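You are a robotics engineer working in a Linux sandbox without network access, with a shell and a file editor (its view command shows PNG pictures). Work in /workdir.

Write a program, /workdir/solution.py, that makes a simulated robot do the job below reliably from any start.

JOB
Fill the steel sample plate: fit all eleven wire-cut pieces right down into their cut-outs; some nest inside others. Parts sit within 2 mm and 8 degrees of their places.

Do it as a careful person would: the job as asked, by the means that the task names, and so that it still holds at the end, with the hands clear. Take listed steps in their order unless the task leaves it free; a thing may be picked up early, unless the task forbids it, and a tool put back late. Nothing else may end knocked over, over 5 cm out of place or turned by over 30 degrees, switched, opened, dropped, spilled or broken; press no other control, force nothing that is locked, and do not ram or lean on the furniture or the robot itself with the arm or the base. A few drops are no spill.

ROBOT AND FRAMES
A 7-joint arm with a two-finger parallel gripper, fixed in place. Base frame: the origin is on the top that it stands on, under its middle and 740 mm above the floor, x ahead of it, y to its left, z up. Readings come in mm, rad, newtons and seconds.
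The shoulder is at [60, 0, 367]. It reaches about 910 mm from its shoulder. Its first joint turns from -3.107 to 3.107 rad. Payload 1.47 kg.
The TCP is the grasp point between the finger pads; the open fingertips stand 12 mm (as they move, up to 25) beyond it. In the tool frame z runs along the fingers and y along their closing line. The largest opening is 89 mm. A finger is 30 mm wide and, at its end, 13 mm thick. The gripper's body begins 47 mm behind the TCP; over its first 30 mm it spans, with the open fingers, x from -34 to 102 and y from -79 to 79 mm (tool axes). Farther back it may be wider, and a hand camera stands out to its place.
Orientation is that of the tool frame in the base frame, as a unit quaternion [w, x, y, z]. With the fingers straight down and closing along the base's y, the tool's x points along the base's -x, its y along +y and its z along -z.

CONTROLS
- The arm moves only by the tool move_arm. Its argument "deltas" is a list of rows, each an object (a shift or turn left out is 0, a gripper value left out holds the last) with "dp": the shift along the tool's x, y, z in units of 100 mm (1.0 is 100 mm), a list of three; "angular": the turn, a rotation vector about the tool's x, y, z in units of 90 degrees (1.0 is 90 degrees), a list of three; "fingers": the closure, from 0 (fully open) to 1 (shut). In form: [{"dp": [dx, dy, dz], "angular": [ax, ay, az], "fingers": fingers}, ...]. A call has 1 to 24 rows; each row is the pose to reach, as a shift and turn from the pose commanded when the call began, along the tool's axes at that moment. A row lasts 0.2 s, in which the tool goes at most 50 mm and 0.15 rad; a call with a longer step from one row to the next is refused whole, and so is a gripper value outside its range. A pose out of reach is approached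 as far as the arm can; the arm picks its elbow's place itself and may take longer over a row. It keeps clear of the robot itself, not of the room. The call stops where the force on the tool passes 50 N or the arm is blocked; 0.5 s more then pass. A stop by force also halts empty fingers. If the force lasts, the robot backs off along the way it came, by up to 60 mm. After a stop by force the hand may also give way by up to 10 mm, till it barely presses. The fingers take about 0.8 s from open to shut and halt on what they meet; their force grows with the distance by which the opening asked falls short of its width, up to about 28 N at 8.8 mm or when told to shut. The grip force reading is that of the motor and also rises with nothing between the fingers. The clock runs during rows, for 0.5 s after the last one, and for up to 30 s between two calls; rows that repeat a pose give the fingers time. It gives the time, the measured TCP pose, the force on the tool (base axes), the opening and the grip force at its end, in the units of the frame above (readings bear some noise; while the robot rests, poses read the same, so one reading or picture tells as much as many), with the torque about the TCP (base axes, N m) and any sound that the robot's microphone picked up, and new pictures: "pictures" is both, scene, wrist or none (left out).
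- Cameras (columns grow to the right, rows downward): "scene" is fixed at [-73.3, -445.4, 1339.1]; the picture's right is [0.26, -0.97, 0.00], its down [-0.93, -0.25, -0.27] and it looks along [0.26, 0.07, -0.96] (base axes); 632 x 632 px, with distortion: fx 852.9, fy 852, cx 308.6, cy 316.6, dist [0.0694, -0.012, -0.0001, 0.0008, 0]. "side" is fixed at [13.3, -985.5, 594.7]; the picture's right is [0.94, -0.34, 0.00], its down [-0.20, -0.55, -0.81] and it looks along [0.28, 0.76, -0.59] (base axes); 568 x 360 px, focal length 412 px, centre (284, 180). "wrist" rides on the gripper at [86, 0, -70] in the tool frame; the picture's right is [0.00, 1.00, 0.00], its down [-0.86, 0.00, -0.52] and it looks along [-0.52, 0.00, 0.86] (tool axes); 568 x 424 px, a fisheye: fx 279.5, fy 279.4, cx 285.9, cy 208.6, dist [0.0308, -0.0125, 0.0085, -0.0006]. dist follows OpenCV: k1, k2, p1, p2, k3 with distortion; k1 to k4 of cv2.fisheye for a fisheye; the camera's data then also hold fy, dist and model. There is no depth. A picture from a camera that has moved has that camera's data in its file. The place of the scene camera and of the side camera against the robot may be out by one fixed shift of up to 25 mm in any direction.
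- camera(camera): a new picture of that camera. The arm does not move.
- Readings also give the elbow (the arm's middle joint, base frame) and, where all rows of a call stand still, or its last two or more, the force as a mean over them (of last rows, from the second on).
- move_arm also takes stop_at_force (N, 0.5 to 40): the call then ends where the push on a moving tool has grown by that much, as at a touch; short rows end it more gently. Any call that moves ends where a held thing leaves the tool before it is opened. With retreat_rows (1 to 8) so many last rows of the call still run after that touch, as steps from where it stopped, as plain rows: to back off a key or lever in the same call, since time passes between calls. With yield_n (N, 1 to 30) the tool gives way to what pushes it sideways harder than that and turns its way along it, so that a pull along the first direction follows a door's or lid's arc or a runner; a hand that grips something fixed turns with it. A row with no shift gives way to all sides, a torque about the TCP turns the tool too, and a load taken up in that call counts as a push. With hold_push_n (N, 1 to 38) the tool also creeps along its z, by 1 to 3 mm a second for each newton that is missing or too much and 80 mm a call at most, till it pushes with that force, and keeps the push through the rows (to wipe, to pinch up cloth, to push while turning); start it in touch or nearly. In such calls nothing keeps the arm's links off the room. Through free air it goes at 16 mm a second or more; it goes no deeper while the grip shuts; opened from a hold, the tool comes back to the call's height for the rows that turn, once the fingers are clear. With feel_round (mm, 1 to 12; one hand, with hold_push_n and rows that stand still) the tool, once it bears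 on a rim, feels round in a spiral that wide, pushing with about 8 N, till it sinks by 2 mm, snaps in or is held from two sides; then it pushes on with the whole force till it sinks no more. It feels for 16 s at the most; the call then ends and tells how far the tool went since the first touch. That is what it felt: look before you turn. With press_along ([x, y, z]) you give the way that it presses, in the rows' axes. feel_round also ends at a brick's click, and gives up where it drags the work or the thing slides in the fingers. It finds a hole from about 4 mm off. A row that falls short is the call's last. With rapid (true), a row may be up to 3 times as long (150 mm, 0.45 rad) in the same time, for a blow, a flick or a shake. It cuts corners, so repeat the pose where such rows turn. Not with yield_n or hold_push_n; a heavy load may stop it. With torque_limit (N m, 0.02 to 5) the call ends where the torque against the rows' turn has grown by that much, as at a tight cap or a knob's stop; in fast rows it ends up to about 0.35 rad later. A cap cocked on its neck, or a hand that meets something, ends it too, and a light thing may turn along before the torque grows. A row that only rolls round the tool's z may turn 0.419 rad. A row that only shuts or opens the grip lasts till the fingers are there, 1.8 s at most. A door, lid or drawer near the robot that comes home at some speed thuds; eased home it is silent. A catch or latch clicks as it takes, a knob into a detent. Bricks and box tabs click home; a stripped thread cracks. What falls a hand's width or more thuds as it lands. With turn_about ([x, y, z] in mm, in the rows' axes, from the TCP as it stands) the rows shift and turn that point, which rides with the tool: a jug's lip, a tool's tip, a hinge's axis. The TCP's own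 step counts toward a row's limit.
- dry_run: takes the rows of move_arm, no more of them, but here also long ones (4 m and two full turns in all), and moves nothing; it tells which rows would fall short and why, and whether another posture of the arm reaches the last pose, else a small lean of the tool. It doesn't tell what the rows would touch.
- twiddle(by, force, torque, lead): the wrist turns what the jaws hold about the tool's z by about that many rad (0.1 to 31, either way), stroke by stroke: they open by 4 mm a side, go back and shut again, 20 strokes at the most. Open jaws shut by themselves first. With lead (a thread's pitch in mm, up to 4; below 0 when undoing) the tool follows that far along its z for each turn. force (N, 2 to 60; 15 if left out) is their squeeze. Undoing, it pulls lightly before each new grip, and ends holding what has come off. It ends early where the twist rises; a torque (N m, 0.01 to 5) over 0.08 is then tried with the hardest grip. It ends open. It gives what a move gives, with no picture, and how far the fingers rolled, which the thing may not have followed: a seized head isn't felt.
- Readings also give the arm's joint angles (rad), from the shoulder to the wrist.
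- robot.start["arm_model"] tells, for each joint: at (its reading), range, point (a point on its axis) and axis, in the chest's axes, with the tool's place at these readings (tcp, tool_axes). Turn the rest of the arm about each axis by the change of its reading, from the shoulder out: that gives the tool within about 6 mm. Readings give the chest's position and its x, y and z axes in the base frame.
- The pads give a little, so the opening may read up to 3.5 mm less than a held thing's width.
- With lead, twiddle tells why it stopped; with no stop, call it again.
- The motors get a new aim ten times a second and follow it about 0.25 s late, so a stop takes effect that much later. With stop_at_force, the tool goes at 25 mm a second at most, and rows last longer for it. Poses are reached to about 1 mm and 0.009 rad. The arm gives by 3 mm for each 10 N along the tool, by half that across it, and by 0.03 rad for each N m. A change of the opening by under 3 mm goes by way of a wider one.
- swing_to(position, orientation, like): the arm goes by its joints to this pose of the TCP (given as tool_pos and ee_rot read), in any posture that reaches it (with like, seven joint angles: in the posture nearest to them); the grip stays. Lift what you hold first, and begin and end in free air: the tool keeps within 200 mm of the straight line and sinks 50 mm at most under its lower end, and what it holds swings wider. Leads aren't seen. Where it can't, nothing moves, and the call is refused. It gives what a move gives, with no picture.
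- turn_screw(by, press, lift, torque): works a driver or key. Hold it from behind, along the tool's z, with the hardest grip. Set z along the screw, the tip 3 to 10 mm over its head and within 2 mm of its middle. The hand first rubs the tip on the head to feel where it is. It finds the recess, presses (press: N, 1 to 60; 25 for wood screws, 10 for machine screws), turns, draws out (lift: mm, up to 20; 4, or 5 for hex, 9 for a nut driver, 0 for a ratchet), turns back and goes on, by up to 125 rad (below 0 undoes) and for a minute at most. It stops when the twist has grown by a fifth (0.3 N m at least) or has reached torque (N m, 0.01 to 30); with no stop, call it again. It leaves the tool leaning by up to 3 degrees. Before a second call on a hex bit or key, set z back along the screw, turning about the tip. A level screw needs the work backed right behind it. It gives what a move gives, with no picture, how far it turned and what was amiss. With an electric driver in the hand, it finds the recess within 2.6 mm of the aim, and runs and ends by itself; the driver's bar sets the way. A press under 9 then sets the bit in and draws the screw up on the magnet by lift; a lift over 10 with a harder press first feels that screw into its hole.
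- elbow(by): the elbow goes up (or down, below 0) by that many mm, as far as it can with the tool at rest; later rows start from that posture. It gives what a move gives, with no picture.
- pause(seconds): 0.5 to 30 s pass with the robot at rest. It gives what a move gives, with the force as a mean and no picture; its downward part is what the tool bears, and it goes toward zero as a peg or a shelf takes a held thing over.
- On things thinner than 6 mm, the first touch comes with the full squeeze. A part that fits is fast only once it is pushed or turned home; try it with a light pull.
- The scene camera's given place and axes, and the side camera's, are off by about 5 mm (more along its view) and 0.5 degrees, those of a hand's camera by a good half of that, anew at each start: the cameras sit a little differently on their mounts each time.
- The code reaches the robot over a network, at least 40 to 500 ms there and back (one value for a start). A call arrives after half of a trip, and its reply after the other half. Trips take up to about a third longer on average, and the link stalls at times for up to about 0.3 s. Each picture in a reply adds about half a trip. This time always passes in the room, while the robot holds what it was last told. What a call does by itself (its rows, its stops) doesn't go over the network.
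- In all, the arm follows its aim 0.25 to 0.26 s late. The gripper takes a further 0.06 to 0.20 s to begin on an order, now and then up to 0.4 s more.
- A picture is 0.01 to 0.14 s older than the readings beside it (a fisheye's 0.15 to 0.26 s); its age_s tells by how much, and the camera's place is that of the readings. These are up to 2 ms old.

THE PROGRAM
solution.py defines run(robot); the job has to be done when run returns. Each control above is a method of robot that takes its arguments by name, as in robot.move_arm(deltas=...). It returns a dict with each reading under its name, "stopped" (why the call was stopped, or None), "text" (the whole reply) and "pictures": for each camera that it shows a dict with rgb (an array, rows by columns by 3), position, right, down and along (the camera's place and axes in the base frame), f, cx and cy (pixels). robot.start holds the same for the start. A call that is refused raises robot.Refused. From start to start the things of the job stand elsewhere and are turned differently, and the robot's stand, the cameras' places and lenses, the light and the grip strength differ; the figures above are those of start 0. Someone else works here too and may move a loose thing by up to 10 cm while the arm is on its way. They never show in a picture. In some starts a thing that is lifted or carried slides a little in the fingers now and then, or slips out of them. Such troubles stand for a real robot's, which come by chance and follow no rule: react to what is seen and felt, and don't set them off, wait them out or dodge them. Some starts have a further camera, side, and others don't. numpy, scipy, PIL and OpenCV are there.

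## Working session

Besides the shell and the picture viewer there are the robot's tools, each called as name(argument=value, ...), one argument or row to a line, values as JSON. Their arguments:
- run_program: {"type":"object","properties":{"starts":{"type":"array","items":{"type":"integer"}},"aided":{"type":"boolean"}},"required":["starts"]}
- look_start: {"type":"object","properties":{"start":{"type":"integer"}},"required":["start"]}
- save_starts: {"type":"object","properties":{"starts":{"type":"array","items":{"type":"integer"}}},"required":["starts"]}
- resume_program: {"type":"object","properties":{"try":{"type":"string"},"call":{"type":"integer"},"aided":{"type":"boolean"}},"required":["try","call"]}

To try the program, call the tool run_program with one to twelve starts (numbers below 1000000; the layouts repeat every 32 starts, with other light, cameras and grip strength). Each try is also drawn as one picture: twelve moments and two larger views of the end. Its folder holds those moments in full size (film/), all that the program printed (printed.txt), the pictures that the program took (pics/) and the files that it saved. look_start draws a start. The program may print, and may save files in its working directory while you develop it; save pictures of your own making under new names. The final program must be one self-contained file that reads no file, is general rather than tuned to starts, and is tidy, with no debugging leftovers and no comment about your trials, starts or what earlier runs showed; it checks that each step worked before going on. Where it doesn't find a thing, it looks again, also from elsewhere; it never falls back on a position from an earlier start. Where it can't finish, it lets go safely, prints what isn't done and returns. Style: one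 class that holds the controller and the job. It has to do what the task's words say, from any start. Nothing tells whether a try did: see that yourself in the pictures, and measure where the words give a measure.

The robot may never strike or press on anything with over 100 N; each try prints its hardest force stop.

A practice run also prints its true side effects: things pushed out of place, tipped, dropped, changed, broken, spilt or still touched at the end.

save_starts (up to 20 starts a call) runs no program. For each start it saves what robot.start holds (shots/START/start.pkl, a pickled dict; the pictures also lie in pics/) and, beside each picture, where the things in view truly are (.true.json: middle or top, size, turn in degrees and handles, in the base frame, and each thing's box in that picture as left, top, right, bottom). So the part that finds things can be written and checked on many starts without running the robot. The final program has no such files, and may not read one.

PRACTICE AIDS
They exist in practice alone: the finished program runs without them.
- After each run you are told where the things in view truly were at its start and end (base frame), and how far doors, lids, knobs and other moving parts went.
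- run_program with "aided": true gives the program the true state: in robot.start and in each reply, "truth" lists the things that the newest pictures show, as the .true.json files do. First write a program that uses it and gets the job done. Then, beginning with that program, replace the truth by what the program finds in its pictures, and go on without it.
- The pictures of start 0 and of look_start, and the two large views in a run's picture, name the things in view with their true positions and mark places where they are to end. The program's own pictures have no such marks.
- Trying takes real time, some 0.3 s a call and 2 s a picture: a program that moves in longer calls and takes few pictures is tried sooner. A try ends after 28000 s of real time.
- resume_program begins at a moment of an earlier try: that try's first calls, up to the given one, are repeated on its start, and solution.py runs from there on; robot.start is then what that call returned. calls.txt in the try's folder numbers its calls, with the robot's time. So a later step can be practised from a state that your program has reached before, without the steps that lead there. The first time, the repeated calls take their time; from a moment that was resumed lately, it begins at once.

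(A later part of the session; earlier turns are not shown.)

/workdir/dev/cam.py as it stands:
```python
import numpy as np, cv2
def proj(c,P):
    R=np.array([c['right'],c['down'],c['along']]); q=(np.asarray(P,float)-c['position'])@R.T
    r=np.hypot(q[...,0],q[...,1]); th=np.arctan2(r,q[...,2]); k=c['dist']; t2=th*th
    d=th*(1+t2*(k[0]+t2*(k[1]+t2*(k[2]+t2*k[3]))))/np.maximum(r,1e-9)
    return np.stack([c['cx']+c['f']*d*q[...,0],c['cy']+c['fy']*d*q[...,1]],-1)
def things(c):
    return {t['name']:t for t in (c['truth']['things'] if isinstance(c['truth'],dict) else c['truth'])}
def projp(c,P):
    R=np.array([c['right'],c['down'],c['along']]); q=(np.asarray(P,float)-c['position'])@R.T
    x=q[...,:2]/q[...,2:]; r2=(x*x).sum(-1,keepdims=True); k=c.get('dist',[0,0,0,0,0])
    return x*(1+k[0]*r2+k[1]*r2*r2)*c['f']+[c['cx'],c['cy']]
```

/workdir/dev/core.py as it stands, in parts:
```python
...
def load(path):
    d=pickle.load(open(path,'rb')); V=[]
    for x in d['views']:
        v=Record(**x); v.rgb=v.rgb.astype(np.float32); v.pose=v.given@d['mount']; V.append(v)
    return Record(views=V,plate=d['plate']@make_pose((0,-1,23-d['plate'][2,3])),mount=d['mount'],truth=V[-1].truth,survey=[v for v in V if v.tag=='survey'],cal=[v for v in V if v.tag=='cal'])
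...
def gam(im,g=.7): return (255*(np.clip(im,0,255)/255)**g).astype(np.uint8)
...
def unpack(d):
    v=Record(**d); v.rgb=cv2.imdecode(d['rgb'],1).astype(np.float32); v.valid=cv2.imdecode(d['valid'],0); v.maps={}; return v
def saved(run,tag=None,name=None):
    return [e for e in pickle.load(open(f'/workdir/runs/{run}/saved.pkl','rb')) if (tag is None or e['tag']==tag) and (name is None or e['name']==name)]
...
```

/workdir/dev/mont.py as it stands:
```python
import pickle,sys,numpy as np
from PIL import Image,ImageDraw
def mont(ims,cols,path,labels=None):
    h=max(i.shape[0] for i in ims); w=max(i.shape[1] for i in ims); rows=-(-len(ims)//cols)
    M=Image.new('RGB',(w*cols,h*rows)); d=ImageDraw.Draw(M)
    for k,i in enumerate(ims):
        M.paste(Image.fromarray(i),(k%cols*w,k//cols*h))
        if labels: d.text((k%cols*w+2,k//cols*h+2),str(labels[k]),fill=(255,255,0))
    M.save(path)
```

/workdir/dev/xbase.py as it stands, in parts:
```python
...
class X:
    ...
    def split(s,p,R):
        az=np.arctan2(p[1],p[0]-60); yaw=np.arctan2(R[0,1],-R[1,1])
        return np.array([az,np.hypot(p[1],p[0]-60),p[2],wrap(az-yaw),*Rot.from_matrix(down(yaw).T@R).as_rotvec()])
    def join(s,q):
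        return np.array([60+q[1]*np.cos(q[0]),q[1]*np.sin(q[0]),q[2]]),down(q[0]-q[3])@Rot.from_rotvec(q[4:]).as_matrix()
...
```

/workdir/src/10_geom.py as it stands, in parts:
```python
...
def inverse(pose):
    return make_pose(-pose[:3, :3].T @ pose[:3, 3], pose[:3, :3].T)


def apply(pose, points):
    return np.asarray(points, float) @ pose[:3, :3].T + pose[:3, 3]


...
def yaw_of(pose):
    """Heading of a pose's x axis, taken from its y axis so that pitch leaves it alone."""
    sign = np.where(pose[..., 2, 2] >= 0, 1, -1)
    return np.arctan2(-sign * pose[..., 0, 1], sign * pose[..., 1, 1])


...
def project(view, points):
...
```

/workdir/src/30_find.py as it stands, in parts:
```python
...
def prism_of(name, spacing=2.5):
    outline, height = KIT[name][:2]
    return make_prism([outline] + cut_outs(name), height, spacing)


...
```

```bash
cd /workdir && grep -nE '!!|PLAN|seek|look_for|note|survey|seated' runs/012_start0/trace.txt | cut -c1-220 | head -80; ls runs/012_start0; cat runs/012_start0/printed.txt | head
```

```text
2:26 37 survey 80
4:67 89   note lobed cam [ 151.62 -585.27   21.  ] yaw 62 tilt 0.0 truth [154.0, -583.0, 21.0] yaw -58.0 tilt 0
5:67 89   note tee piece [ 191.71 -280.52   21.  ] yaw 40 tilt 0.0 truth [190.0, -280.0, 21.0] yaw 40.0 tilt 0
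6:67 89   note flatted disc [ 317.54 -516.98   21.  ] yaw 99 tilt 0.0 truth [314.0, -518.0, 21.0] yaw 99.0 tilt 0
7:67 89   note round pin [ 338.61 -182.     31.  ] yaw 4 tilt 0.0 truth [338.0, -182.0, 31.0] yaw -50.0 tilt 0
8:67 89   note square block [ 284.72 -167.72   21.  ] yaw 74 tilt 0.0 truth [284.0, -168.0, 21.0] yaw -16.0 tilt 0
9:67 89   note hexagon [ 213.73 -126.9    26.  ] yaw 52 tilt 0.0 truth [213.0, -127.0, 26.0] yaw 112.0 tilt 0
10:67 89   note gear [359.84 -36.75  21.  ] yaw 16 tilt 0.0 truth [359.0, -37.0, 21.0] yaw 16.0 tilt 0
11:67 89   note octagon sleeve [ 178.65 -521.14   26.  ] yaw 50 tilt 0.0 truth [178.0, -521.0, 26.0] yaw -85.0 tilt 0
12:67 89   note cross [ 373.95 -110.89   26.  ] yaw 66 tilt 0.0 truth [373.0, -111.0, 26.0] yaw 157.0 tilt 0
13:67 89   note star [ 445.98 -130.18   15.96] yaw 96 tilt 22.6 truth [445.0, -129.0, 16.0] yaw 26.0 tilt 23
14:67 89   note fir tree root [ 253.35 -658.6    11.56] yaw 98 tilt 90.7 truth [252.0, -659.0, 11.0] yaw 9.0 tilt 90
16:67 89 PLAN gear seat w50.7 play 8 pick tilt 0 roll -0.0 -> tilt 0 roll 0.2 goal [ 309.69 -397.96   29.  ] yaw -45 tilt 0.0
26:90 142   seated gear True q0.76 s70 [-0.09 -0.07  0.41] truth [309.0, -398.0, 29.0] yaw -45.0 tilt 0
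27:90 142 PLAN lobed cam seat w48.0 play 8 pick tilt 0 roll -0.4 -> tilt 0 roll -0.4 goal [ 311.82 -329.66   29.  ] yaw 90 tilt 0.0
38:114 182   seated lobed cam True q0.83 s52 [-0.01 -0.01  0.79] truth [312.0, -327.0, 29.0] yaw -30.0 tilt 0
39:114 182 PLAN square block seat w46.0 play 8 pick tilt 0 roll -0.4 -> tilt 0 roll -0.8 goal [ 309.51 -262.25   29.  ] yaw 90 tilt 0.0
48:132 212   seated square block True q0.78 s60 [0.01 0.2  0.  ] truth [309.0, -262.0, 29.0] yaw 0.0 tilt 0
49:147 231   note star [ 445.92 -130.11   16.14] yaw 23 tilt 23.3 truth [445.0, -129.0, 16.0] yaw 26.0 tilt 23
50:147 231 PLAN star seat w32.4 play 8 pick tilt 23 roll 0.5 -> tilt 0 roll 0.0 goal [ 371.68 -405.42   29.  ] yaw 18 tilt 0.0
59:167 266   seated star True q0.67 s18 [-0.05 -0.05  0.77] truth [371.0, -404.0, 29.0] yaw 18.0 tilt 0
60:167 266 PLAN tee piece seat w29.0 play 8 pick tilt 0 roll 1.3 -> tilt 0 roll 0.7 goal [ 371.89 -354.47   29.  ] yaw 90 tilt 0.0
69:187 298   seated tee piece True q0.74 s21 [ 0.07 -0.    0.1 ] truth [370.0, -355.0, 29.0] yaw 90.0 tilt 0
70:202 318   note fir tree root [ 253.22 -658.71   10.87] yaw -80 tilt 89.9 truth [252.0, -659.0, 11.0] yaw 9.0 tilt 90
71:202 318 PLAN fir tree root lay w22.0 play 8 pick tilt 17 roll -1.4 -> tilt 55 roll -0.0 goal [ 250.64 -489.72   26.  ] yaw -0 tilt 90.0
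75:212 349 !! fir tree root: it slipped out of the fingers
76:213 350 seek fir tree root
77:213 350 look_for fir tree root [ 250.36 -498.89   82.24] 140
78:228 368   note fir tree root [ 269.76 -556.52   20.83] yaw 49 tilt 90.5 truth [269.0, -557.0, 21.0] yaw -41.0 tilt 90
80:243 390   note fir tree root [ 269.53 -556.79   21.08] yaw -131 tilt 89.6 truth [269.0, -557.0, 21.0] yaw -41.0 tilt 90
81:243 390 PLAN fir tree root stand w32.0 play 4 pick tilt 47 roll 1.0 -> tilt 45 roll 1.7 goal [ 170.66 -369.71   24.73] yaw -165 tilt 0.0
87:258 420 seek fir tree root
88:258 420 look_for fir tree root [ 170.76 -370.12   22.15] 140
89:273 438   note fir tree root [ 170.31 -370.28   21.  ] yaw -165 tilt 0.0 truth [170.0, -370.0, 21.0] yaw -165.0 tilt 0
91:273 438 PLAN fir tree root seat w32.0 play 8 pick tilt 0 roll -1.5 -> tilt 0 roll 0.8 goal [ 371.37 -304.71   29.  ] yaw 90 tilt 0.0
100:293 469   seated fir tree root True q0.64 s16 [ 0.05 -0.02 -0.42] truth [371.0, -305.0, 29.0] yaw 90.0 tilt 0
101:293 469 PLAN flatted disc seat w22.0 play 8 pick tilt 0 roll 0.3 -> tilt 0 roll 0.9 goal [ 373.47 -254.7    29.  ] yaw 90 tilt 0.0
103:302 483 !! flatted disc: it slipped out of the fingers
104:303 484 seek flatted disc
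105:303 484 look_for flatted disc [ 317.85 -516.47   74.  ] 140
106:316 499   note flatted disc [ 311.86 -515.74   21.  ] yaw 103 tilt 0.0 truth [308.0, -517.0, 21.0] yaw 101.0 tilt 0
108:316 499 PLAN flatted disc seat w22.0 play 8 pick tilt 0 roll 0.2 -> tilt 0 roll 0.9 goal [ 373.47 -254.7    29.  ] yaw 90 tilt 0.0
117:336 529   seated flatted disc True q0.76 s17 [ 0.01 -0.01  0.68] truth [370.0, -255.0, 29.0] yaw 90.0 tilt 0
118:336 529 PLAN octagon sleeve seat w26.8 play 8 pick tilt 0 roll 0.1 -> tilt 0 roll -0.2 goal [ 309.45 -397.87   34.  ] yaw 90 tilt 0.0
127:356 562   seated octagon sleeve True q0.78 s25 [0.06 0.04 0.23] truth [310.0, -398.0, 34.0] yaw -45.0 tilt 0
128:356 562 PLAN hexagon stand w20.8 play 8 pick tilt 12 roll -0.0 -> tilt 12 roll 0.0 goal [ 190.68 -269.71   26.  ] yaw 26 tilt 0.0
134:371 592 seek hexagon
135:371 592 look_for hexagon [ 190.2  -270.07   26.  ] 140
136:382 605   note hexagon [ 190.18 -270.42   26.  ] yaw 26 tilt 0.0 truth [189.0, -271.0, 26.0] yaw 86.0 tilt 0
138:382 605 PLAN hexagon seat w20.8 play 8 pick tilt 0 roll -0.0 -> tilt 0 roll 0.1 goal [ 311.64 -329.92   34.  ] yaw 30 tilt 0.0
147:400 634   seated hexagon True q0.68 s11 [ 0.04 -0.    0.55] truth [312.0, -330.0, 34.0] yaw 90.0 tilt 0
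148:400 634 PLAN cross seat w25.5 play 8 pick tilt 0 roll -0.7 -> tilt 0 roll -0.0 goal [ 309.95 -261.81   34.  ] yaw -0 tilt 0.0
149:406 643 !! cross: it doesn't show where it was
150:407 645 seek cross
151:407 645 look_for cross [ 373.95 -110.89   26.  ] 140
152:418 658   note cross [ 391.8  -167.03   26.  ] yaw 74 tilt 0.0 truth [391.0, -167.0, 26.0] yaw 164.0 tilt 0
154:418 658 PLAN cross seat w25.5 play 8 pick tilt 0 roll 0.6 -> tilt 0 roll -0.0 goal [ 309.95 -261.81   34.  ] yaw 90 tilt 0.0
163:438 690   seated cross True q0.71 s22 [-0.01 -0.03  0.46] truth [309.0, -263.0, 34.0] yaw 180.0 tilt 0
164:438 690 PLAN round pin seat w13.9 play 8 pick tilt 0 roll 0.0 -> tilt 0 roll 0.2 goal [ 309.64 -397.92   39.  ] yaw -30 tilt 0.0
186:487 809 !! round pin: it doesn't sit in the fingers as it was gripped
190:494 825 seek round pin
191:494 825 look_for round pin [ 339.15 -181.57   27.86] 140
192:505 838   note round pin [ 344.13 -178.21   31.  ] yaw -7 tilt 0.0 truth [343.0, -178.0, 31.0] yaw -64.0 tilt 0
194:505 838 PLAN round pin seat w13.9 play 8 pick tilt 0 roll 0.5 -> tilt 0 roll 0.4 goal [ 310.12 -397.2    39.  ] yaw -30 tilt 0.0
205:533 897   seated round pin True q0.76 s11 [ 0.   -0.    0.45] truth [310.0, -398.0, 39.0] yaw -128.0 tilt 0
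206:553 924   seated gear True q0.68 s114 [0.06 0.15 0.58] truth [310.0, -398.0, 29.0] yaw -45.0 tilt 0
207:553 924   seated lobed cam True q0.75 s103 [0.21 0.07 0.34] truth [314.0, -327.0, 29.0] yaw -30.0 tilt 0
208:553 924   seated square block True q0.80 s134 [ 0.02 -0.19  0.26] truth [309.0, -263.0, 29.0] yaw 0.0 tilt 0
209:553 924   seated star True q0.73 s76 [0.1  0.03 0.64] truth [371.0, -404.0, 29.0] yaw 18.0 tilt 0
210:553 924   seated tee piece True q0.76 s82 [-0.01  0.06  0.72] truth [371.0, -355.0, 29.0] yaw 90.0 tilt 0
211:553 924   seated fir tree root True q0.66 s65 [ 0.05 -0.08  0.07] truth [371.0, -305.0, 29.0] yaw 90.0 tilt 0
212:553 924   seated flatted disc True q0.73 s37 [0.04 0.06 0.47] truth [370.0, -255.0, 29.0] yaw 90.0 tilt 0
213:553 924   seated octagon sleeve True q0.68 s43 [0.02 0.04 0.48] truth [310.0, -398.0, 34.0] yaw -45.0 tilt 0
214:553 924   seated hexagon True q0.59 s23 [0.07 0.   0.73] truth [312.0, -330.0, 34.0] yaw 90.0 tilt 0
215:553 924   seated cross True q0.71 s73 [-0.04 -0.1   0.69] truth [309.0, -263.0, 34.0] yaw 180.0 tilt 0
216:553 924   seated round pin True q0.70 s20 [0.   0.02 0.79] truth [310.0, -398.0, 39.0] yaw -128.0 tilt 0
calls.txt
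film
film.png
pics
printed.txt
saved.pkl
solution.py
trace.txt
[212] fir tree root: it slipped out of the fingers
[302] flatted disc: it slipped out of the fingers
[406] cross: it doesn't show where it was
[487] round pin: it doesn't sit in the fingers as it was gripped
```

```bash
cd /workdir && sed -n 164,205p runs/012_start0/trace.txt | cut -c1-260; echo; grep -n -B6 -A16 "fingers didn't close" runs/012_start70/trace.txt | cut -c1-260
```

```text
438 690 PLAN round pin seat w13.9 play 8 pick tilt 0 roll 0.0 -> tilt 0 roll 0.2 goal [ 309.64 -397.92   39.  ] yaw -30 tilt 0.0
444 702     move_arm {'stop_at_force': 6} 7 z 69.3 F [0.4, 0.1, 0.9] w 21.8 None
446 705   picked w 14.1 F 27.8 [ 338.5  -181.58   31.  ] yaw 70 tilt 0.0
448 710     move_arm {'stop_at_force': 6} 2 z 117.6 F [-0.3, 0.0, -1.3] w 14.1 None
450 711   sensed [-0.73  0.59 -0.  ] [-0.  0.  0.] q0.77 q0.83 q0.88 | [ 309.3  -396.86   79.58] yaw -30 tilt 0.3 truth [309.0, -397.0, 80.0] yaw -157.0 tilt 1 j [-0.7   0.39 -0.31  2.24  0.23  0.55 -0.01]
450 711   plate shift [0.08 0.37] q0.83
452 716     move_arm {'stop_at_force': 8} 24 z 107.7 F [-0.6, 0.8, -0.4] w 14.1 stopped in row 7: the force on the tool changed by as much as was asked; the commanded pose now lies on the row's line, as far along as the tool got
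453 718     move_arm {'hold_push_n': 10} 8 z 107.5 F [-1.2, 0.0, 8.7] w 14.1 None
457 738     move_arm {'hold_push_n': 10, 'feel_round': 2} 8 z 104.5 F [-2.0, -1.6, 9.1] w 14.1 None
461 743     move_arm {'stop_at_force': 6} 4 z 116.9 F [0.1, 1.0, 0.0] w 14.1 None
463 744   sensed [-0.    0.07 -0.43] [ 0.   -8.28  0.  ] q0.30 q0.61 q0.60 | [ 310.85 -397.17   78.65] yaw -31 tilt 8.3 truth [310.0, -397.0, 82.0] yaw -158.0 tilt 2 j [-0.69  0.39 -0.31  2.24  0.24  0.55 -0.01]
463 744   plate shift [ 0.37 -0.03] q0.79
465 748     move_arm {'stop_at_force': 8} 24 z 104.8 F [0.1, 0.8, -0.2] w 14.1 stopped in row 9: the force on the tool changed by as much as was asked; the commanded pose now lies on the row's line, as far along as the tool got
466 751     move_arm {'hold_push_n': 10} 8 z 104.9 F [-2.1, 1.4, 8.3] w 14.1 None
469 770     move_arm {'hold_push_n': 10, 'feel_round': 3} 8 z 98.9 F [-2.5, -0.7, 7.8] w 14.1 None
472 774     move_arm {'stop_at_force': 6} 5 z 116.6 F [-0.6, 0.4, 0.3] w 14.1 None
474 775   sensed [ 0.   -0.6   8.07] [-0.    3.91  0.  ] q0.37 q0.56 q0.59 | [ 310.04 -397.06   70.35] yaw -30 tilt 3.3 truth [309.0, -397.0, 85.0] yaw -157.0 tilt 18 j [-0.64  0.34 -0.33  2.38  0.25  0.32  0.  ]
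474 775   plate shift [0.09 0.36] q0.78
476 781     move_arm {'stop_at_force': 8} 24 z 101.4 F [-0.4, 0.7, 0.8] w 14.1 stopped in row 16: the force on the tool changed by as much as was asked; the commanded pose now lies on the row's line, as far along as the tool got
477 783     move_arm {'hold_push_n': 10} 8 z 101.2 F [-2.8, 1.8, 8.0] w 14.1 None
481 803     move_arm {'hold_push_n': 10, 'feel_round': 3} 8 z 98.2 F [0.6, 1.1, 7.6] w 14.1 None
485 808     move_arm {'stop_at_force': 6} 7 z 124.0 F [0.6, 0.5, -0.4] w 14.1 None
487 809 !! round pin: it doesn't sit in the fingers as it was gripped
490 818     move_arm {'stop_at_force': 5} 13 z 81.6 F [-0.4, 0.0, -1.0] w 14.1 None
491 820     move_arm {'stop_at_force': 4} 7 z 73.8 F [0.2, 0.0, -0.9] w 14.1 None
491 820   let go [ 339.15 -181.57   27.86] yaw 70 tilt 0.2 F [0.2, 0.0, -0.9]
494 825 seek round pin
494 825 look_for round pin [ 339.15 -181.57   27.86] 140
505 838   note round pin [ 344.13 -178.21   31.  ] yaw -7 tilt 0.0 truth [343.0, -178.0, 31.0] yaw -64.0 tilt 0
505 838 recognise ['round pin'] astray set()
505 838 PLAN round pin seat w13.9 play 8 pick tilt 0 roll 0.5 -> tilt 0 roll 0.4 goal [ 310.12 -397.2    39.  ] yaw -30 tilt 0.0
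513 852     move_arm {'stop_at_force': 6} 7 z 69.2 F [-0.7, 0.2, -0.5] w 21.6 None
515 855   picked w 14.7 F 28.1 [ 343.88 -177.96   31.  ] yaw 23 tilt 0.0
517 859     move_arm {'stop_at_force': 6} 2 z 117.8 F [-0.7, -0.1, -1.0] w 14.7 None
519 861   sensed [ 0.29  0.21 -0.  ] [-0.  0. -0.] q0.80 q0.83 q0.82 | [ 310.18 -397.45   79.64] yaw -30 tilt 0.1 truth [309.0, -398.0, 80.0] yaw -117.0 tilt 0 j [-0.7   0.39 -0.3   2.24  0.22  0.54  0.27]
519 861   plate shift [ 0.16 -0.74] q0.64
521 865     move_arm {'stop_at_force': 8} 24 z 107.7 F [0.0, 0.9, -0.8] w 14.4 stopped in row 7: the force on the tool changed by as much as was asked; the commanded pose now lies on the row's line, as far along as the tool got
522 867     move_arm {'hold_push_n': 10} 8 z 104.4 F [-2.5, -0.9, 6.9] w 14.3 None
526 890     move_arm {'hold_push_n': 10, 'feel_round': 2} 8 z 75.5 F [-1.9, -0.6, 9.9] w 14.3 None
529 893   let go [ 310.45 -397.43   37.32] yaw -30 tilt 0.3 F [1.0, -2.9, 2.3]
533 897   plate shift [0.09 0.4 ] q0.77
533 897   seated round pin True q0.76 s11 [ 0.   -0.    0.45] truth [310.0, -398.0, 39.0] yaw -128.0 tilt 0

70-195 307   seated star False q0.66 s19 [0.03 0.12 1.72] truth [549.0, -25.0, 29.0] yaw -153.0 tilt 0
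71-195 307 seek star
72-195 307 look_for star [547.72 -23.4   28.84] 140
73-208 322   seated star True q0.78 s66 [0.09 0.04 0.64] truth [549.0, -25.0, 29.0] yaw -153.0 tilt 0
74-208 322 PLAN tee piece seat w29.0 play 8 pick tilt 0 roll -0.1 -> tilt 0 roll -2.3 goal [512.68  12.03  29.  ] yaw 135 tilt 0.0
75-216 334     move_arm {'stop_at_force': 6} 10 z 48.2 F [-0.1, 0.1, 0.4] w 36.8 None
76:218 337 !! tee piece: the fingers didn't close to its width
77-220 340 seek tee piece
78-220 340 look_for tee piece [355.35 -50.14  21.  ] 140
79-229 351   note tee piece [ 400.51 -127.44   21.  ] yaw -22 tilt 0.0 truth [401.0, -127.0, 21.0] yaw -22.0 tilt 0
80-229 351 recognise ['tee piece'] astray set()
81-229 351 PLAN tee piece seat w29.0 play 8 pick tilt 0 roll 0.0 -> tilt 0 roll -2.3 goal [512.68  12.03  29.  ] yaw 135 tilt 0.0
82-235 362     move_arm {'stop_at_force': 6} 10 z 47.8 F [-0.3, 0.2, 0.2] w 37.2 None
83-237 364   picked w 28.9 F 28.6 [ 400.29 -127.13   21.  ] yaw -22 tilt 0.0
84-239 372     move_arm {'stop_at_force': 6} 8 z 73.3 F [0.1, 0.3, -1.3] w 28.6 None
85-241 373   sensed [ 0.12  0.56 -0.  ] [0. 0. 0.] q0.62 q0.75 q0.77 | [512.38  12.49  46.74] yaw 135 tilt 0.1 truth [512.0, 11.0, 46.0] yaw 135.0 tilt 0 j [-0.3   0.48  0.29  2.29 -0.34  0.41 -2.08]
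86-241 373   plate shift [ 0.08 -0.07] q0.77
87-243 378     move_arm {'stop_at_force': 8} 11 z 56.1 F [-0.4, 0.0, -0.1] w 28.6 stopped in row 11: the force on the tool changed by as much as was asked; the commanded pose now lies on the row's line, as far along as the tool got
88-243 378   let go [512.87  12.2   29.37] yaw 135 tilt 0.1 F [-0.4, 0.0, -0.1]
89-247 382   plate shift [ 0.02 -0.09] q0.84
90-247 382   seated tee piece True q0.83 s25 [ 0.02  0.03 -0.3 ] truth [513.0, 11.0, 29.0] yaw 135.0 tilt 0
91-247 382 PLAN fir tree root seat w32.0 play 8 pick tilt 0 roll 0.3 -> tilt 0 roll -2.2 goal [477.54  47.27  29.  ] yaw 135 tilt 0.0
92-255 395     move_arm {'stop_at_force': 6} 10 z 47.9 F [-0.7, -0.5, -0.2] w 40.4 None
```

```bash
cd /workdir && for s in 71 79 86; do echo == $s; grep -B1 -A5 "doesn't show where" runs/012_start$s/trace.txt | cut -c1-230; done; grep -h "truth.*tilt 1[0-9][0-9]" runs/012_*/trace.txt | cut -c1-200 | head -20
```

```text
== 71
87 123 PLAN lobed cam seat w48.0 play 8 pick tilt 0 roll 1.0 -> tilt 0 roll 0.3 goal [310.85 268.93  29.  ] yaw 90 tilt 0.0
93 130 !! lobed cam: it doesn't show where it was
94 132 seek lobed cam
94 132 look_for lobed cam [399.44 121.07  21.  ] 140
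107 144   note lobed cam [344.2   92.06  21.  ] yaw 10 tilt 0.0 truth [348.0, 92.0, 21.0] yaw -110.0 tilt 0
107 144 recognise ['lobed cam'] astray set()
107 144 PLAN lobed cam seat w48.0 play 8 pick tilt 0 roll 0.1 -> tilt 0 roll -0.7 goal [310.85 268.93  29.  ] yaw 90 tilt 0.0
== 79
199 309 PLAN tee piece seat w29.0 play 8 pick tilt 0 roll 0.7 -> tilt 0 roll -0.9 goal [371.52 245.69  29.  ] yaw 90 tilt 0.0
205 317 !! tee piece: it doesn't show where it was
206 319 seek tee piece
206 319 look_for tee piece [225.87 408.58  21.  ] 140
219 332   note tee piece [269.48 470.98  21.  ] yaw 40 tilt 0.0 truth [268.0, 471.0, 21.0] yaw 40.0 tilt 0
219 332 recognise ['tee piece'] astray set()
219 332 PLAN tee piece seat w29.0 play 8 pick tilt 0 roll 0.4 -> tilt 0 roll -0.9 goal [371.52 245.69  29.  ] yaw 90 tilt 0.0
== 86
89 147   seated gear True q0.73 s64 [0.02 0.06 0.53] truth [394.0, 43.0, 29.0] yaw 45.0 tilt 0
104 167 !! lobed cam: it doesn't show where it was
105 171 seek lobed cam
105 171 look_for lobed cam [ 397.02 -244.     16.83] 140
120 188   note lobed cam [ 308.08 -216.13   11.  ] yaw 43 tilt 0.0 truth [312.0, -215.0, 11.0] yaw -77.0 tilt 0
120 188 recognise ['lobed cam'] astray set()
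120 188 PLAN lobed cam seat w48.0 play 8 pick tilt 0 roll 0.6 -> tilt 0 roll 0.1 goal [346.89  92.19  29.  ] yaw 135 tilt 0.0
```

```bash
cd /workdir && cat > dev/ins.py <<'E'
import sys,re,glob,collections
tab=collections.defaultdict(list)
for f in sorted(sum((glob.glob(p+'/trace.txt') for p in sys.argv[1:]),[])):
    name=None
    for l in open(f):
        m=re.search(r'PLAN (.*?) (seat|stand|lay) ',l)
        if m:
            name=m[1] if m[2]=='seat' else None
            if name: tab[name].append([f.split('/')[-2].split('start')[1]+':'])
        if not name: continue
        s=tab[name][-1]
        if 'sensed' in l: s.append('S')
        elif "'stop_at_force': 8" in l: pass
        elif 'feel_round' in l: s.append('f')
        elif 'hold_push_n' in l: s.append('p')
        elif '!!' in l: s.append('!'); name=None
        elif 'seated' in l: s.append('+' if 'True' in l else '-'); name=None
for n,v in tab.items(): print(n,' '.join(''.join(s) for s in v))
E
python3 dev/ins.py 'runs/012_*' 'runs/011_*'
```

```text
gear 0:Sp+ 11:! 11:S+ 70:Spf+ 71:S+ 74:S+ 77:S+ 79:! 79:S+ 80:Sp+ 84:S+ 86:S+ 88:Spf+ 95:S+
lobed cam 0:Spf+ 11:S+ 70:S+ 71:! 71:Sp+ 74:S+ 77:Spf+ 79:S+ 80:S+ 84:S+ 86:S+ 88:Sp+ 95:Sp+
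square block 0:S+ 11:S+ 70:S+ 71:S+ 74:S+ 77:Sp+ 79:S+ 80:! 80:S+ 84:S+ 86:S+ 88:Spf+ 95:Sp+
star 0:S+ 11:S- 70:Spf- 71:S+ 74:S+ 77:Sp+ 79:S+ 80:Sp+ 84:Spf+ 86:S+ 88:S+ 95:S+
tee piece 0:S+ 11:S+ 70:! 70:S+ 71:S+ 74:S+ 77:S+ 79:! 79:S+ 80:S+ 84:! 84:S+ 86:Sp+ 88:S+ 95:S+
fir tree root 0:S+ 11:S+ 70:S+ 71:S+ 74:S+ 77:S+ 79:S+ 80:S+ 84:S+ 86:S+ 88:S+ 95:S+
flatted disc 0:! 0:S+ 11:S+ 70:S+ 71:Sp+ 74:S+ 77:S+ 79:S+ 80:S+ 84:S+ 86:S+ 88:S+ 95:S+
octagon sleeve 0:S+ 11:S+ 70:S+ 71:S+ 74:! 74:S+ 77:Sp+ 79:S+ 80:S+ 84:S+ 86:S+ 88:S+ 95:S+
hexagon 0:S+ 11:Sp+ 70:S+ 71:! 71:S+ 74:S+ 77:S+ 79:S+ 80:S+ 84:S+ 86:S+ 88:S+ 95:S+
cross 0:! 0:S+ 11:S+ 70:S+ 71:S+ 74:S+ 77:S+ 79:S+ 80:S+ 84:S+ 86:S+ 88:S+ 95:S+
round pin 0:SpfSpfSpf! 0:Spf+ 11:S+ 70:Spf+ 71:Sp+ 74:Spf+ 77:S+ 79:S+ 80:S+ 84:Spf+ 86:Spf+ 88:SpfSpf+ 95:Spf+
```

```bash
cd /workdir && for d in runs/012_*; do echo "== $d"; awk '/PLAN round pin seat/{f=1} f&&/sensed|stop_at_force.: 8|hold_push|let go|picked/{print} /seated round pin/{f=0}' $d/trace.txt | sed -e 's/stopped in row/row/' -e 's/: the force.*//' -e 's/ j \[.*//' | cut -c1-190; done
```

```text
== runs/012_start0
446 705   picked w 14.1 F 27.8 [ 338.5  -181.58   31.  ] yaw 70 tilt 0.0
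450 711   sensed [-0.73  0.59 -0.  ] [-0.  0.  0.] q0.77 q0.83 q0.88 | [ 309.3  -396.86   79.58] yaw -30 tilt 0.3 truth [309.0, -397.0, 80.0] yaw -157.0 tilt 1
452 716     move_arm {'stop_at_force': 8} 24 z 107.7 F [-0.6, 0.8, -0.4] w 14.1 row 7
453 718     move_arm {'hold_push_n': 10} 8 z 107.5 F [-1.2, 0.0, 8.7] w 14.1 None
457 738     move_arm {'hold_push_n': 10, 'feel_round': 2} 8 z 104.5 F [-2.0, -1.6, 9.1] w 14.1 None
463 744   sensed [-0.    0.07 -0.43] [ 0.   -8.28  0.  ] q0.30 q0.61 q0.60 | [ 310.85 -397.17   78.65] yaw -31 tilt 8.3 truth [310.0, -397.0, 82.0] yaw -158.0 tilt 2
465 748     move_arm {'stop_at_force': 8} 24 z 104.8 F [0.1, 0.8, -0.2] w 14.1 row 9
466 751     move_arm {'hold_push_n': 10} 8 z 104.9 F [-2.1, 1.4, 8.3] w 14.1 None
469 770     move_arm {'hold_push_n': 10, 'feel_round': 3} 8 z 98.9 F [-2.5, -0.7, 7.8] w 14.1 None
474 775   sensed [ 0.   -0.6   8.07] [-0.    3.91  0.  ] q0.37 q0.56 q0.59 | [ 310.04 -397.06   70.35] yaw -30 tilt 3.3 truth [309.0, -397.0, 85.0] yaw -157.0 tilt 18
476 781     move_arm {'stop_at_force': 8} 24 z 101.4 F [-0.4, 0.7, 0.8] w 14.1 row 16
477 783     move_arm {'hold_push_n': 10} 8 z 101.2 F [-2.8, 1.8, 8.0] w 14.1 None
481 803     move_arm {'hold_push_n': 10, 'feel_round': 3} 8 z 98.2 F [0.6, 1.1, 7.6] w 14.1 None
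491 820   let go [ 339.15 -181.57   27.86] yaw 70 tilt 0.2 F [0.2, 0.0, -0.9]
515 855   picked w 14.7 F 28.1 [ 343.88 -177.96   31.  ] yaw 23 tilt 0.0
519 861   sensed [ 0.29  0.21 -0.  ] [-0.  0. -0.] q0.80 q0.83 q0.82 | [ 310.18 -397.45   79.64] yaw -30 tilt 0.1 truth [309.0, -398.0, 80.0] yaw -117.0 tilt 0
521 865     move_arm {'stop_at_force': 8} 24 z 107.7 F [0.0, 0.9, -0.8] w 14.4 row 7
522 867     move_arm {'hold_push_n': 10} 8 z 104.4 F [-2.5, -0.9, 6.9] w 14.3 None
526 890     move_arm {'hold_push_n': 10, 'feel_round': 2} 8 z 75.5 F [-1.9, -0.6, 9.9] w 14.3 None
529 893   let go [ 310.45 -397.43   37.32] yaw -30 tilt 0.3 F [1.0, -2.9, 2.3]
== runs/012_start11
424 603   picked w 14.6 F 21.9 [144.49 374.25  31.  ] yaw 71 tilt 0.0
428 608   sensed [-0.08  0.07 -0.  ] [-0.  0.  0.] q0.76 q0.81 q0.82 | [396.65 309.4   78.48] yaw 0 tilt 0.1 truth [398.0, 310.0, 79.0] yaw -42.0 tilt 1
430 616     move_arm {'stop_at_force': 8} 24 z 77.1 F [-1.0, 0.0, -0.4] w 14.6 None
431 616     move_arm {'stop_at_force': 8} 2 z 77.0 F [-0.5, -1.3, 4.3] w 14.6 None
431 616   let go [397.08 308.89  38.89] yaw -0 tilt 0.1 F [-0.5, -1.3, 4.3]
== runs/012_start70
396 627   picked w 14.2 F 27.6 [421.74 204.12  21.  ] yaw 38 tilt 0.0
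400 632   sensed [-0.21  0.18 -0.  ] [-0.  0.  0.] q0.77 q0.83 q0.86 | [498.16 -62.69  79.29] yaw 15 tilt 0.0 truth [499.0, -63.0, 79.0] yaw 127.0 tilt 0
402 637     move_arm {'stop_at_force': 8} 24 z 107.0 F [1.0, 0.3, -2.2] w 14.2 row 7
403 639     move_arm {'hold_push_n': 10} 8 z 92.5 F [-1.1, -0.1, 3.5] w 14.2 None
405 659     move_arm {'hold_push_n': 10, 'feel_round': 2} 8 z 76.8 F [-5.4, -0.8, 9.9] w 14.2 None
406 660   let go [499.54 -61.4   38.5 ] yaw 15 tilt 0.3 F [0.5, -2.2, -0.1]
== runs/012_start71
406 579   picked w 14.2 F 21.1 [437.64 332.21  21.  ] yaw 37 tilt 0.0
410 583   sensed [ 0.45  0.17 -0.  ] [-0.  0. -0.] q0.87 q0.86 q0.87 | [308.85 200.81  80.13] yaw 0 tilt 0.2 truth [309.0, 201.0, 80.0] yaw 83.0 tilt 0
412 587     move_arm {'stop_at_force': 8} 24 z 108.8 F [-0.4, 0.1, -0.9] w 14.2 row 7
413 589     move_arm {'hold_push_n': 10} 8 z 77.9 F [0.0, -0.4, 0.9] w 14.2 None
413 589   let go [309.29 201.38  38.97] yaw -0 tilt 0.4 F [0.0, -0.4, 0.9]
== runs/012_start74
486 756   picked w 15.3 F 27.2 [457.94  33.73  21.  ] yaw 33 tilt 0.0
490 762   sensed [-0.3   0.37 -0.  ] [-0.  0. -0.] q0.79 q0.84 q0.87 | [ 307.63 -197.77   78.08] yaw -60 tilt 0.1 truth [309.0, -197.0, 78.0] yaw 159.0 tilt 0
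492 765     move_arm {'stop_at_force': 8} 24 z 106.7 F [0.1, 0.4, 1.0] w 15.3 row 6
493 768     move_arm {'hold_push_n': 10} 8 z 106.8 F [-1.7, 0.2, 10.6] w 15.3 None
495 784     move_arm {'hold_push_n': 10, 'feel_round': 2} 8 z 75.3 F [0.4, -0.8, 1.5] w 14.1 row 8: it sank and bears again, or is held from two sides; the commanded pose is now the measured
495 784   let go [ 307.39 -197.79   38.11] yaw -61 tilt 1.1 F [0.4, -0.8, 1.5]
== runs/012_start77
395 602   picked w 14.8 F 27.8 [269.16  85.85  31.  ] yaw -52 tilt 0.0
399 608   sensed [-0.13 -0.88 -0.  ] [ 0.  0. -0.] q0.76 q0.88 q0.88 | [500.58 -64.32  80.58] yaw -75 tilt 0.4 truth [500.0, -65.0, 81.0] yaw -86.0 tilt 1
401 615     move_arm {'stop_at_force': 8} 24 z 77.4 F [-0.9, 1.4, 0.1] w 14.8 None
402 616     move_arm {'stop_at_force': 8} 2 z 77.2 F [-1.0, 3.2, 3.4] w 14.8 None
402 616   let go [501.07 -63.03  38.55] yaw -75 tilt 0.3 F [-1.0, 3.2, 3.4]
== runs/012_start79
471 724   picked w 13.9 F 27.9 [390.38 447.36  31.  ] yaw -21 tilt 0.0
475 730   sensed [ 0.39 -0.14 -0.  ] [0. 0. 0.] q0.86 q0.85 q0.86 | [309.69 202.55  78.63] yaw 30 tilt 0.2 truth [309.0, 202.0, 79.0] yaw 5.0 tilt 0
477 737     move_arm {'stop_at_force': 8} 24 z 76.6 F [-1.6, -0.6, 2.3] w 13.9 None
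478 738     move_arm {'stop_at_force': 8} 2 z 76.6 F [-1.4, -0.2, 0.4] w 13.9 row 2
478 738   let go [309.55 203.38  39.07] yaw 30 tilt 0.2 F [-1.4, -0.2, 0.4]
== runs/012_start80
404 648   picked w 14.0 F 27.6 [  4.53 372.05  21.  ] yaw 38 tilt 0.0
408 655   sensed [0.   0.18 1.51] [-0.    1.07 -0.  ] q0.88 q0.87 q0.89 | [397.61 309.84  77.76] yaw -60 tilt 1.0 truth [398.0, 311.0, 78.0] yaw -141.0 tilt 0
410 663     move_arm {'stop_at_force': 8} 24 z 77.7 F [-0.7, 0.3, -0.2] w 14.0 None
411 664     move_arm {'stop_at_force': 8} 2 z 77.1 F [-1.4, -2.0, 4.4] w 14.0 None
411 664   let go [397.85 308.53  38.48] yaw -60 tilt 0.3 F [-1.4, -2.0, 4.4]
== runs/012_start84
488 892   picked w 14.6 F 28.2 [357.69 216.17  31.  ] yaw 42 tilt 0.0
492 897   sensed [ 0.03 -0.28 -0.  ] [ 0.  0. -0.] q0.81 q0.87 q0.87 | [399.05 311.07  79.18] yaw 30 tilt 0.0 truth [399.0, 310.0, 79.0] yaw -111.0 tilt 0
494 902     move_arm {'stop_at_force': 8} 24 z 106.7 F [0.3, 0.6, 1.3] w 14.6 row 7
495 904     move_arm {'hold_push_n': 10} 8 z 105.2 F [2.7, 0.6, 8.1] w 14.5 None
499 916     move_arm {'hold_push_n': 10, 'feel_round': 2} 8 z 75.3 F [-1.1, -0.4, 1.4] w 13.9 row 8: it sank and bears again, or is held from two sides; the commanded pose is now the measure
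499 916   let go [396.99 310.57  38.08] yaw 31 tilt 2.2 F [-1.1, -0.4, 1.4]
== runs/012_start86
414 684   picked w 15.0 F 28.0 [276.81 216.95  31.  ] yaw -49 tilt 0.0
418 689   sensed [-0.2   0.01 -0.  ] [0. 0. 0.] q0.85 q0.88 q0.88 | [393.45  42.92  79.24] yaw -45 tilt 0.2 truth [394.0, 44.0, 79.0] yaw -71.0 tilt 0
420 693     move_arm {'stop_at_force': 8} 24 z 107.2 F [0.5, -0.8, -0.2] w 15.0 row 6
421 696     move_arm {'hold_push_n': 10} 8 z 106.8 F [-1.0, -1.3, 8.1] w 15.0 None
424 709     move_arm {'hold_push_n': 10, 'feel_round': 2} 8 z 75.3 F [0.0, -0.6, 1.3] w 14.1 row 8: it sank and bears again, or is held from two sides; the commanded pose is now the measured
424 709   let go [393.61  42.77  37.93] yaw -46 tilt 1.2 F [0.0, -0.6, 1.3]
== runs/012_start88
332 503   picked w 15.1 F 27.9 [185.67 189.86  21.  ] yaw 26 tilt 0.0
336 510   sensed [-0.06  0.03 -0.  ] [0. 0. 0.] q0.83 q0.91 q0.90 | [500.09 -61.37  79.09] yaw -45 tilt 0.3 truth [500.0, -61.0, 79.0] yaw -74.0 tilt 0
338 514     move_arm {'stop_at_force': 8} 24 z 108.3 F [-0.1, -0.2, 0.9] w 15.1 row 6
339 516     move_arm {'hold_push_n': 10} 8 z 107.8 F [-1.9, 0.0, 9.9] w 15.1 None
341 534     move_arm {'hold_push_n': 10, 'feel_round': 2} 8 z 104.5 F [-3.5, 1.6, 8.6] w 14.3 None
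345 537   sensed [-0.    0.49  7.89] [-0.  -0.9 -0. ] q0.39 q0.61 q0.63 | [502.19 -63.35  70.41] yaw -45 tilt 0.9 truth [503.0, -64.0, 81.0] yaw -55.0 tilt 5
347 542     move_arm {'stop_at_force': 8} 24 z 105.1 F [-1.4, 0.2, 1.2] w 13.9 row 13
348 544     move_arm {'hold_push_n': 10} 8 z 104.8 F [-3.4, 0.4, 11.3] w 13.9 None
351 554     move_arm {'hold_push_n': 10, 'feel_round': 3} 8 z 75.3 F [1.0, -0.1, 1.9] w 13.9 row 8: it sank and bears again, or is held from two sides; the commanded pose is now the measured
351 554   let go [500.07 -62.75  30.56] yaw -43 tilt 1.6 F [1.0, -0.1, 1.9]
== runs/012_start95
446 693   picked w 14.7 F 28.3 [ 241.86 -180.83   31.  ] yaw -59 tilt 0.0
450 698   sensed [ 0.5   0.21 -0.  ] [-0.  0.  0.] q0.80 q0.86 q0.87 | [ 308.08 -397.82   78.64] yaw -90 tilt 0.3 truth [309.0, -399.0, 78.0] yaw 27.0 tilt 1
452 702     move_arm {'stop_at_force': 8} 24 z 106.9 F [-0.1, -0.9, 0.5] w 14.7 row 7
453 705     move_arm {'hold_push_n': 10} 8 z 104.9 F [0.1, -1.9, 7.9] w 13.9 None
457 712     move_arm {'hold_push_n': 10, 'feel_round': 2} 8 z 75.4 F [0.1, 0.7, 0.7] w 13.9 row 8: it sank and bears again, or is held from two sides; the commanded pose is now the measured 
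457 712   let go [ 308.4  -396.82   38.72] yaw -90 tilt 1.6 F [0.1, 0.7, 0.7]
```

```bash
cd /workdir && python3 - <<'E'
import json,glob
f=sorted(glob.glob('shots/0/pics/*.true.json')); print(f)
d=json.load(open(f[0]))
for x in (d if isinstance(d,list) else d['things']): print({k:v for k,v in x.items() if k!='box'})
E
grep -h -A3 "PLAN .* seat " runs/012_*/trace.txt | grep -E "PLAN|picked" | awk '/PLAN/{n=$4" "$5; for(i=1;i<=NF;i++) if($i ~ /^w[0-9]/) w=substr($i,2)} /picked/{d[n]=d[n] sprintf(" %.1f",$5-w)} END{for(k in d) print k, d[k]}'; cat dev/core.py
```

```text
['shots/0/pics/000_scene.true.json', 'shots/0/pics/000_side.true.json', 'shots/0/pics/000_wrist.true.json']
{'name': 'gear', 'centre': [359.0, -37.0, 21.0], 'size': [53.0, 53.0, 22.0], 'yaw': 16.0, 'tilt': 0, 'foot_top_z': [10.0, 32.0]}
{'name': 'lobed cam', 'centre': [154.0, -583.0, 21.0], 'size': [51.0, 48.0, 22.0], 'yaw': -58.0, 'tilt': 0, 'foot_top_z': [10.0, 32.0]}
{'name': 'square block', 'centre': [284.0, -168.0, 21.0], 'size': [46.0, 46.0, 22.0], 'yaw': -16.0, 'tilt': 0, 'foot_top_z': [10.0, 32.0]}
{'name': 'star', 'centre': [445.0, -129.0, 16.0], 'size': [34.0, 32.0, 22.0], 'yaw': 26.0, 'tilt': 23, 'foot_top_z': [-3.0, 34.0]}
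{'name': 'tee piece', 'centre': [190.0, -280.0, 21.0], 'size': [30.0, 29.0, 22.0], 'yaw': 40.0, 'tilt': 0, 'foot_top_z': [10.0, 32.0]}
{'name': 'fir tree root', 'centre': [252.0, -659.0, 11.0], 'size': [28.0, 32.0, 22.0], 'yaw': 9.0, 'tilt': 90, 'foot_top_z': [-8.0, 29.0]}
{'name': 'flatted disc', 'centre': [314.0, -518.0, 21.0], 'size': [28.0, 22.0, 22.0], 'yaw': 99.0, 'tilt': 0, 'foot_top_z': [10.0, 32.0]}
{'name': 'octagon sleeve', 'centre': [178.0, -521.0, 26.0], 'size': [27.0, 27.0, 32.0], 'yaw': -85.0, 'tilt': 0, 'foot_top_z': [10.0, 42.0]}
{'name': 'hexagon', 'centre': [213.0, -127.0, 26.0], 'size': [21.0, 24.0, 32.0], 'yaw': 112.0, 'tilt': 0, 'foot_top_z': [10.0, 42.0]}
{'name': 'cross', 'centre': [373.0, -111.0, 26.0], 'size': [27.0, 27.0, 32.0], 'yaw': 157.0, 'tilt': 0, 'foot_top_z': [10.0, 42.0]}
{'name': 'round pin', 'centre': [338.0, -182.0, 31.0], 'size': [14.0, 14.0, 42.0], 'yaw': -50.0, 'tilt': 0, 'foot_top_z': [10.0, 52.0]}
{'name': 'sample plate', 'centre': [335.0, -330.0, 19.0], 'size': [215.0, 130.0, 18.0], 'yaw': 90.0, 'tilt': 0, 'foot_top_z': [10.0, 28.0]}
{'name': 'sample kit board', 'centre': [280.0, -330.0, 5.0], 'size': [600.0, 300.0, 10.0], 'yaw': 90.0, 'tilt': 0, 'foot_top_z': [0.0, 10.0]}
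fir tree  0.0 0.1 -0.1 0.1 0.0 -0.2 -0.1 0.0 -0.1 0.0 0.2 -0.1
tee piece  -0.3 -0.3 -0.1 0.0 -0.3 -0.3 -0.1 0.0 0.5 -0.4 -0.2 -0.3 0.3
hexagon seat  -0.2 0.6 0.2 0.3 -0.2 0.1 0.2 0.1 0.1 0.1 0.2 -0.1
flatted disc  0.0 0.0 -0.1 -0.1 0.0 0.0 0.0 0.1 -0.1 -0.1 0.0 0.0
octagon sleeve  0.2 0.1 0.1 0.1 -0.3 0.0 0.6 0.0 -0.1 0.0 0.2 -0.2
star seat  -0.2 0.2 0.2 0.0 0.0 0.0 -0.3 0.0 -0.1 -0.1 0.3 0.0
round pin  0.2 0.8 0.7 0.3 0.3 1.4 0.9 0.0 0.1 0.7 1.1 1.2 0.8
gear seat  0.1 0.1 0.1 0.0 0.4 0.1 0.3 0.0 0.4 -0.1 0.1 0.2 0.2
cross seat  0.4 0.2 0.0 0.2 0.0 0.1 0.0 -0.2 0.1 -0.2 0.2 0.0
square block  0.0 0.2 -0.3 -0.1 -0.1 0.3 -0.3 0.0 0.2 0.2 0.0 -0.1 0.0
lobed cam  0.1 0.4 0.0 0.2 0.0 0.2 -0.1 -0.1 -0.1 0.1 0.3 0.1
import glob
for _f in sorted(glob.glob('/workdir/src/*.py')): exec(compile(open(_f).read(),_f,'exec'))
import pickle,sys,time,json
sys.path.insert(0,'/workdir/dev')
from mont import mont
from cam import things
np.set_printoptions(precision=2,suppress=True,linewidth=200)
def draw(view,prism,pose,size=None,zoom=3,pad=12):
    pts=project(view,apply(pose,prism.corners)); c=(pts.min(0)+pts.max(0))/2; s=size or int(np.ptp(pts,axis=0).max()+2*pad)
    z=zoom if size else zoom*100/s
    M=np.array([[z,0,-z*(c[0]-s/2)],[0,z,-z*(c[1]-s/2)]]); n=int(round(s*z))
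    im=cv2.warpAffine(view.rgb*(0.6+0.4*view.valid[...,None]),M,(n,n),flags=cv2.INTER_CUBIC); im=(255*(np.clip(im,0,255)/255)**.7).astype(np.uint8)
    seen=visible_edges(prism,apply(inverse(pose),view.pose[:3,3]))
    for u in project(view,apply(pose,(prism.first+prism.second)[seen]/2)):
        q=M@np.r_[u,1]; cv2.circle(im,(int(round(q[0])),int(round(q[1]))),1,(0,255,0),-1)
    return im
def bbox_mid(name): o=KIT[name][0]; return np.r_[(o.min(0)+o.max(0))/2,0]
def true_pose(t):
    P=make_pose(t['centre'],(0,0,np.radians(t['yaw']))); return P@make_pose(-bbox_mid(t['name']))
def load(path):
    d=pickle.load(open(path,'rb')); V=[]
    for x in d['views']:
        v=Record(**x); v.rgb=v.rgb.astype(np.float32); v.pose=v.given@d['mount']; V.append(v)
    return Record(views=V,plate=d['plate']@make_pose((0,-1,23-d['plate'][2,3])),mount=d['mount'],truth=V[-1].truth,survey=[v for v in V if v.tag=='survey'],cal=[v for v in V if v.tag=='cal'])
LOGS=sorted(glob.glob('/workdir/runs/00[89]_*/log.pkl'),key=lambda p:int(p.split('start')[1].split('/')[0]))
def gam(im,g=.7): return (255*(np.clip(im,0,255)/255)**g).astype(np.uint8)
START=pickle.load(open('/workdir/shots/0/start.pkl','rb'))
class R0: start=START; Refused=KeyError
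def unpack(d):
    v=Record(**d); v.rgb=cv2.imdecode(d['rgb'],1).astype(np.float32); v.valid=cv2.imdecode(d['valid'],0); v.maps={}; return v
def saved(run,tag=None,name=None):
    return [e for e in pickle.load(open(f'/workdir/runs/{run}/saved.pkl','rb')) if (tag is None or e['tag']==tag) and (name is None or e['name']==name)]
def restore(e):
    c=PlateFiller(R0); c.poses=dict(e['poses']); c.astray=set(e['astray']); c.seated=set(e['seated']); c.plate=e['plate']; c.board=e['board']
    return c,[unpack(v) for v in e['views']]
def ps(P): return '%s yaw %.0f tilt %.1f'%(P[:3,3],np.degrees(yaw_of(P)),np.degrees(np.arccos(np.clip(P[2,2],-1,1))))
```

```bash
cd /workdir && export OMP_NUM_THREADS=1 OPENBLAS_NUM_THREADS=1 && cat > dev/t20.py <<'E'
exec(open('/workdir/dev/core.py').read())
import re
ims=[]
for d in sorted(glob.glob('runs/012_*')):
    run=d.split('/')[1]
    L=open(d+'/trace.txt').read().splitlines()
    for e in saved(run,'sense','round pin'):
        v=unpack(e['views'][0]); t=e['truth']
        nxt=[l for l in L if int(l.split()[0])>e['call'] and "'stop_at_force': 8" in l][:1]
        w=re.search(r' z ([\d.]+).* w ([\d.]+)',nxt[0]).groups() if nxt else None
        ty=np.degrees(yaw_of(v.hand)); py=t['round pin']['yaw']; sy=t['octagon sleeve']['yaw']
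        print(run,w,'pin-tool %.0f'%((py-ty)%90),'mod45 %.0f'%((py-ty)%45),'mod30 %.0f'%((py-ty)%30),'mod15 %.0f'%((py-ty)%15),'| pin-sleeve mod90 %.0f mod45 %.0f mod30 %.0f mod22.5 %.0f mod15 %.0f'%tuple((py-sy)%m for m in (90,45,30,22.5,15)),t['round pin']['tilt'])
        if len(ims)<8:
            P=v.hand@inverse(e['grasp']); pts=project(v,apply(P,prism_of('round pin').corners)); c=pts.mean(0); z=4;s=100
            M=np.array([[z,0,-z*(c[0]-s/2)],[0,z,-z*(c[1]-s/2-15)]]); ims.append(gam(cv2.warpAffine(v.rgb,M,(400,400),flags=cv2.INTER_CUBIC)))
from PIL import Image
Image.fromarray(np.vstack([np.hstack(ims[:4]),np.hstack(ims[4:8])])).save('/tmp/pin.png')
E
python3 dev/t20.py
```

```text
012_start0 ('107.7', '14.1') pin-tool 0 mod45 0 mod30 0 mod15 0 | pin-sleeve mod90 68 mod45 23 mod30 8 mod22.5 0 mod15 8 1
012_start0 ('104.8', '14.1') pin-tool 90 mod45 45 mod30 30 mod15 15 | pin-sleeve mod90 67 mod45 22 mod30 7 mod22.5 22 mod15 7 2
012_start0 ('101.4', '14.1') pin-tool 1 mod45 1 mod30 1 mod15 1 | pin-sleeve mod90 68 mod45 23 mod30 8 mod22.5 0 mod15 8 18
012_start0 ('107.7', '14.4') pin-tool 1 mod45 1 mod30 1 mod15 1 | pin-sleeve mod90 69 mod45 24 mod30 9 mod22.5 2 mod15 9 15
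012_start0 ('107.7', '14.4') pin-tool 55 mod45 10 mod30 25 mod15 10 | pin-sleeve mod90 18 mod45 18 mod30 18 mod22.5 18 mod15 3 0
012_start11 ('77.1', '14.6') pin-tool 10 mod45 10 mod30 10 mod15 10 | pin-sleeve mod90 48 mod45 3 mod30 18 mod22.5 3 mod15 3 1
012_start70 ('107.0', '14.2') pin-tool 45 mod45 45 mod30 15 mod15 15 | pin-sleeve mod90 37 mod45 37 mod30 7 mod22.5 14 mod15 7 0
012_start71 ('108.8', '14.2') pin-tool 45 mod45 0 mod30 15 mod15 0 | pin-sleeve mod90 38 mod45 38 mod30 8 mod22.5 16 mod15 8 0
012_start74 ('106.7', '15.3') pin-tool 17 mod45 17 mod30 17 mod15 2 | pin-sleeve mod90 69 mod45 24 mod30 9 mod22.5 2 mod15 9 0
012_start77 ('77.4', '14.8') pin-tool 12 mod45 12 mod30 12 mod15 12 | pin-sleeve mod90 49 mod45 4 mod30 19 mod22.5 4 mod15 4 1
012_start79 ('76.6', '13.9') pin-tool 43 mod45 43 mod30 13 mod15 13 | pin-sleeve mod90 51 mod45 6 mod30 21 mod22.5 6 mod15 6 0
012_start80 ('77.7', '14.0') pin-tool 1 mod45 1 mod30 1 mod15 1 | pin-sleeve mod90 84 mod45 39 mod30 24 mod22.5 16 mod15 9 0
012_start84 ('106.7', '14.6') pin-tool 31 mod45 31 mod30 1 mod15 1 | pin-sleeve mod90 24 mod45 24 mod30 24 mod22.5 2 mod15 9 0
012_start86 ('107.2', '15.0') pin-tool 12 mod45 12 mod30 12 mod15 12 | pin-sleeve mod90 19 mod45 19 mod30 19 mod22.5 19 mod15 4 0
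012_start88 ('108.3', '15.1') pin-tool 68 mod45 23 mod30 8 mod15 8 | pin-sleeve mod90 16 mod45 16 mod30 16 mod22.5 16 mod15 1 0
012_start88 ('105.1', '13.9') pin-tool 88 mod45 43 mod30 28 mod15 13 | pin-sleeve mod90 35 mod45 35 mod30 5 mod22.5 12 mod15 5 5
012_start95 ('106.9', '14.7') pin-tool 80 mod45 35 mod30 20 mod15 5 | pin-sleeve mod90 72 mod45 27 mod30 12 mod22.5 4 mod15 12 1
```

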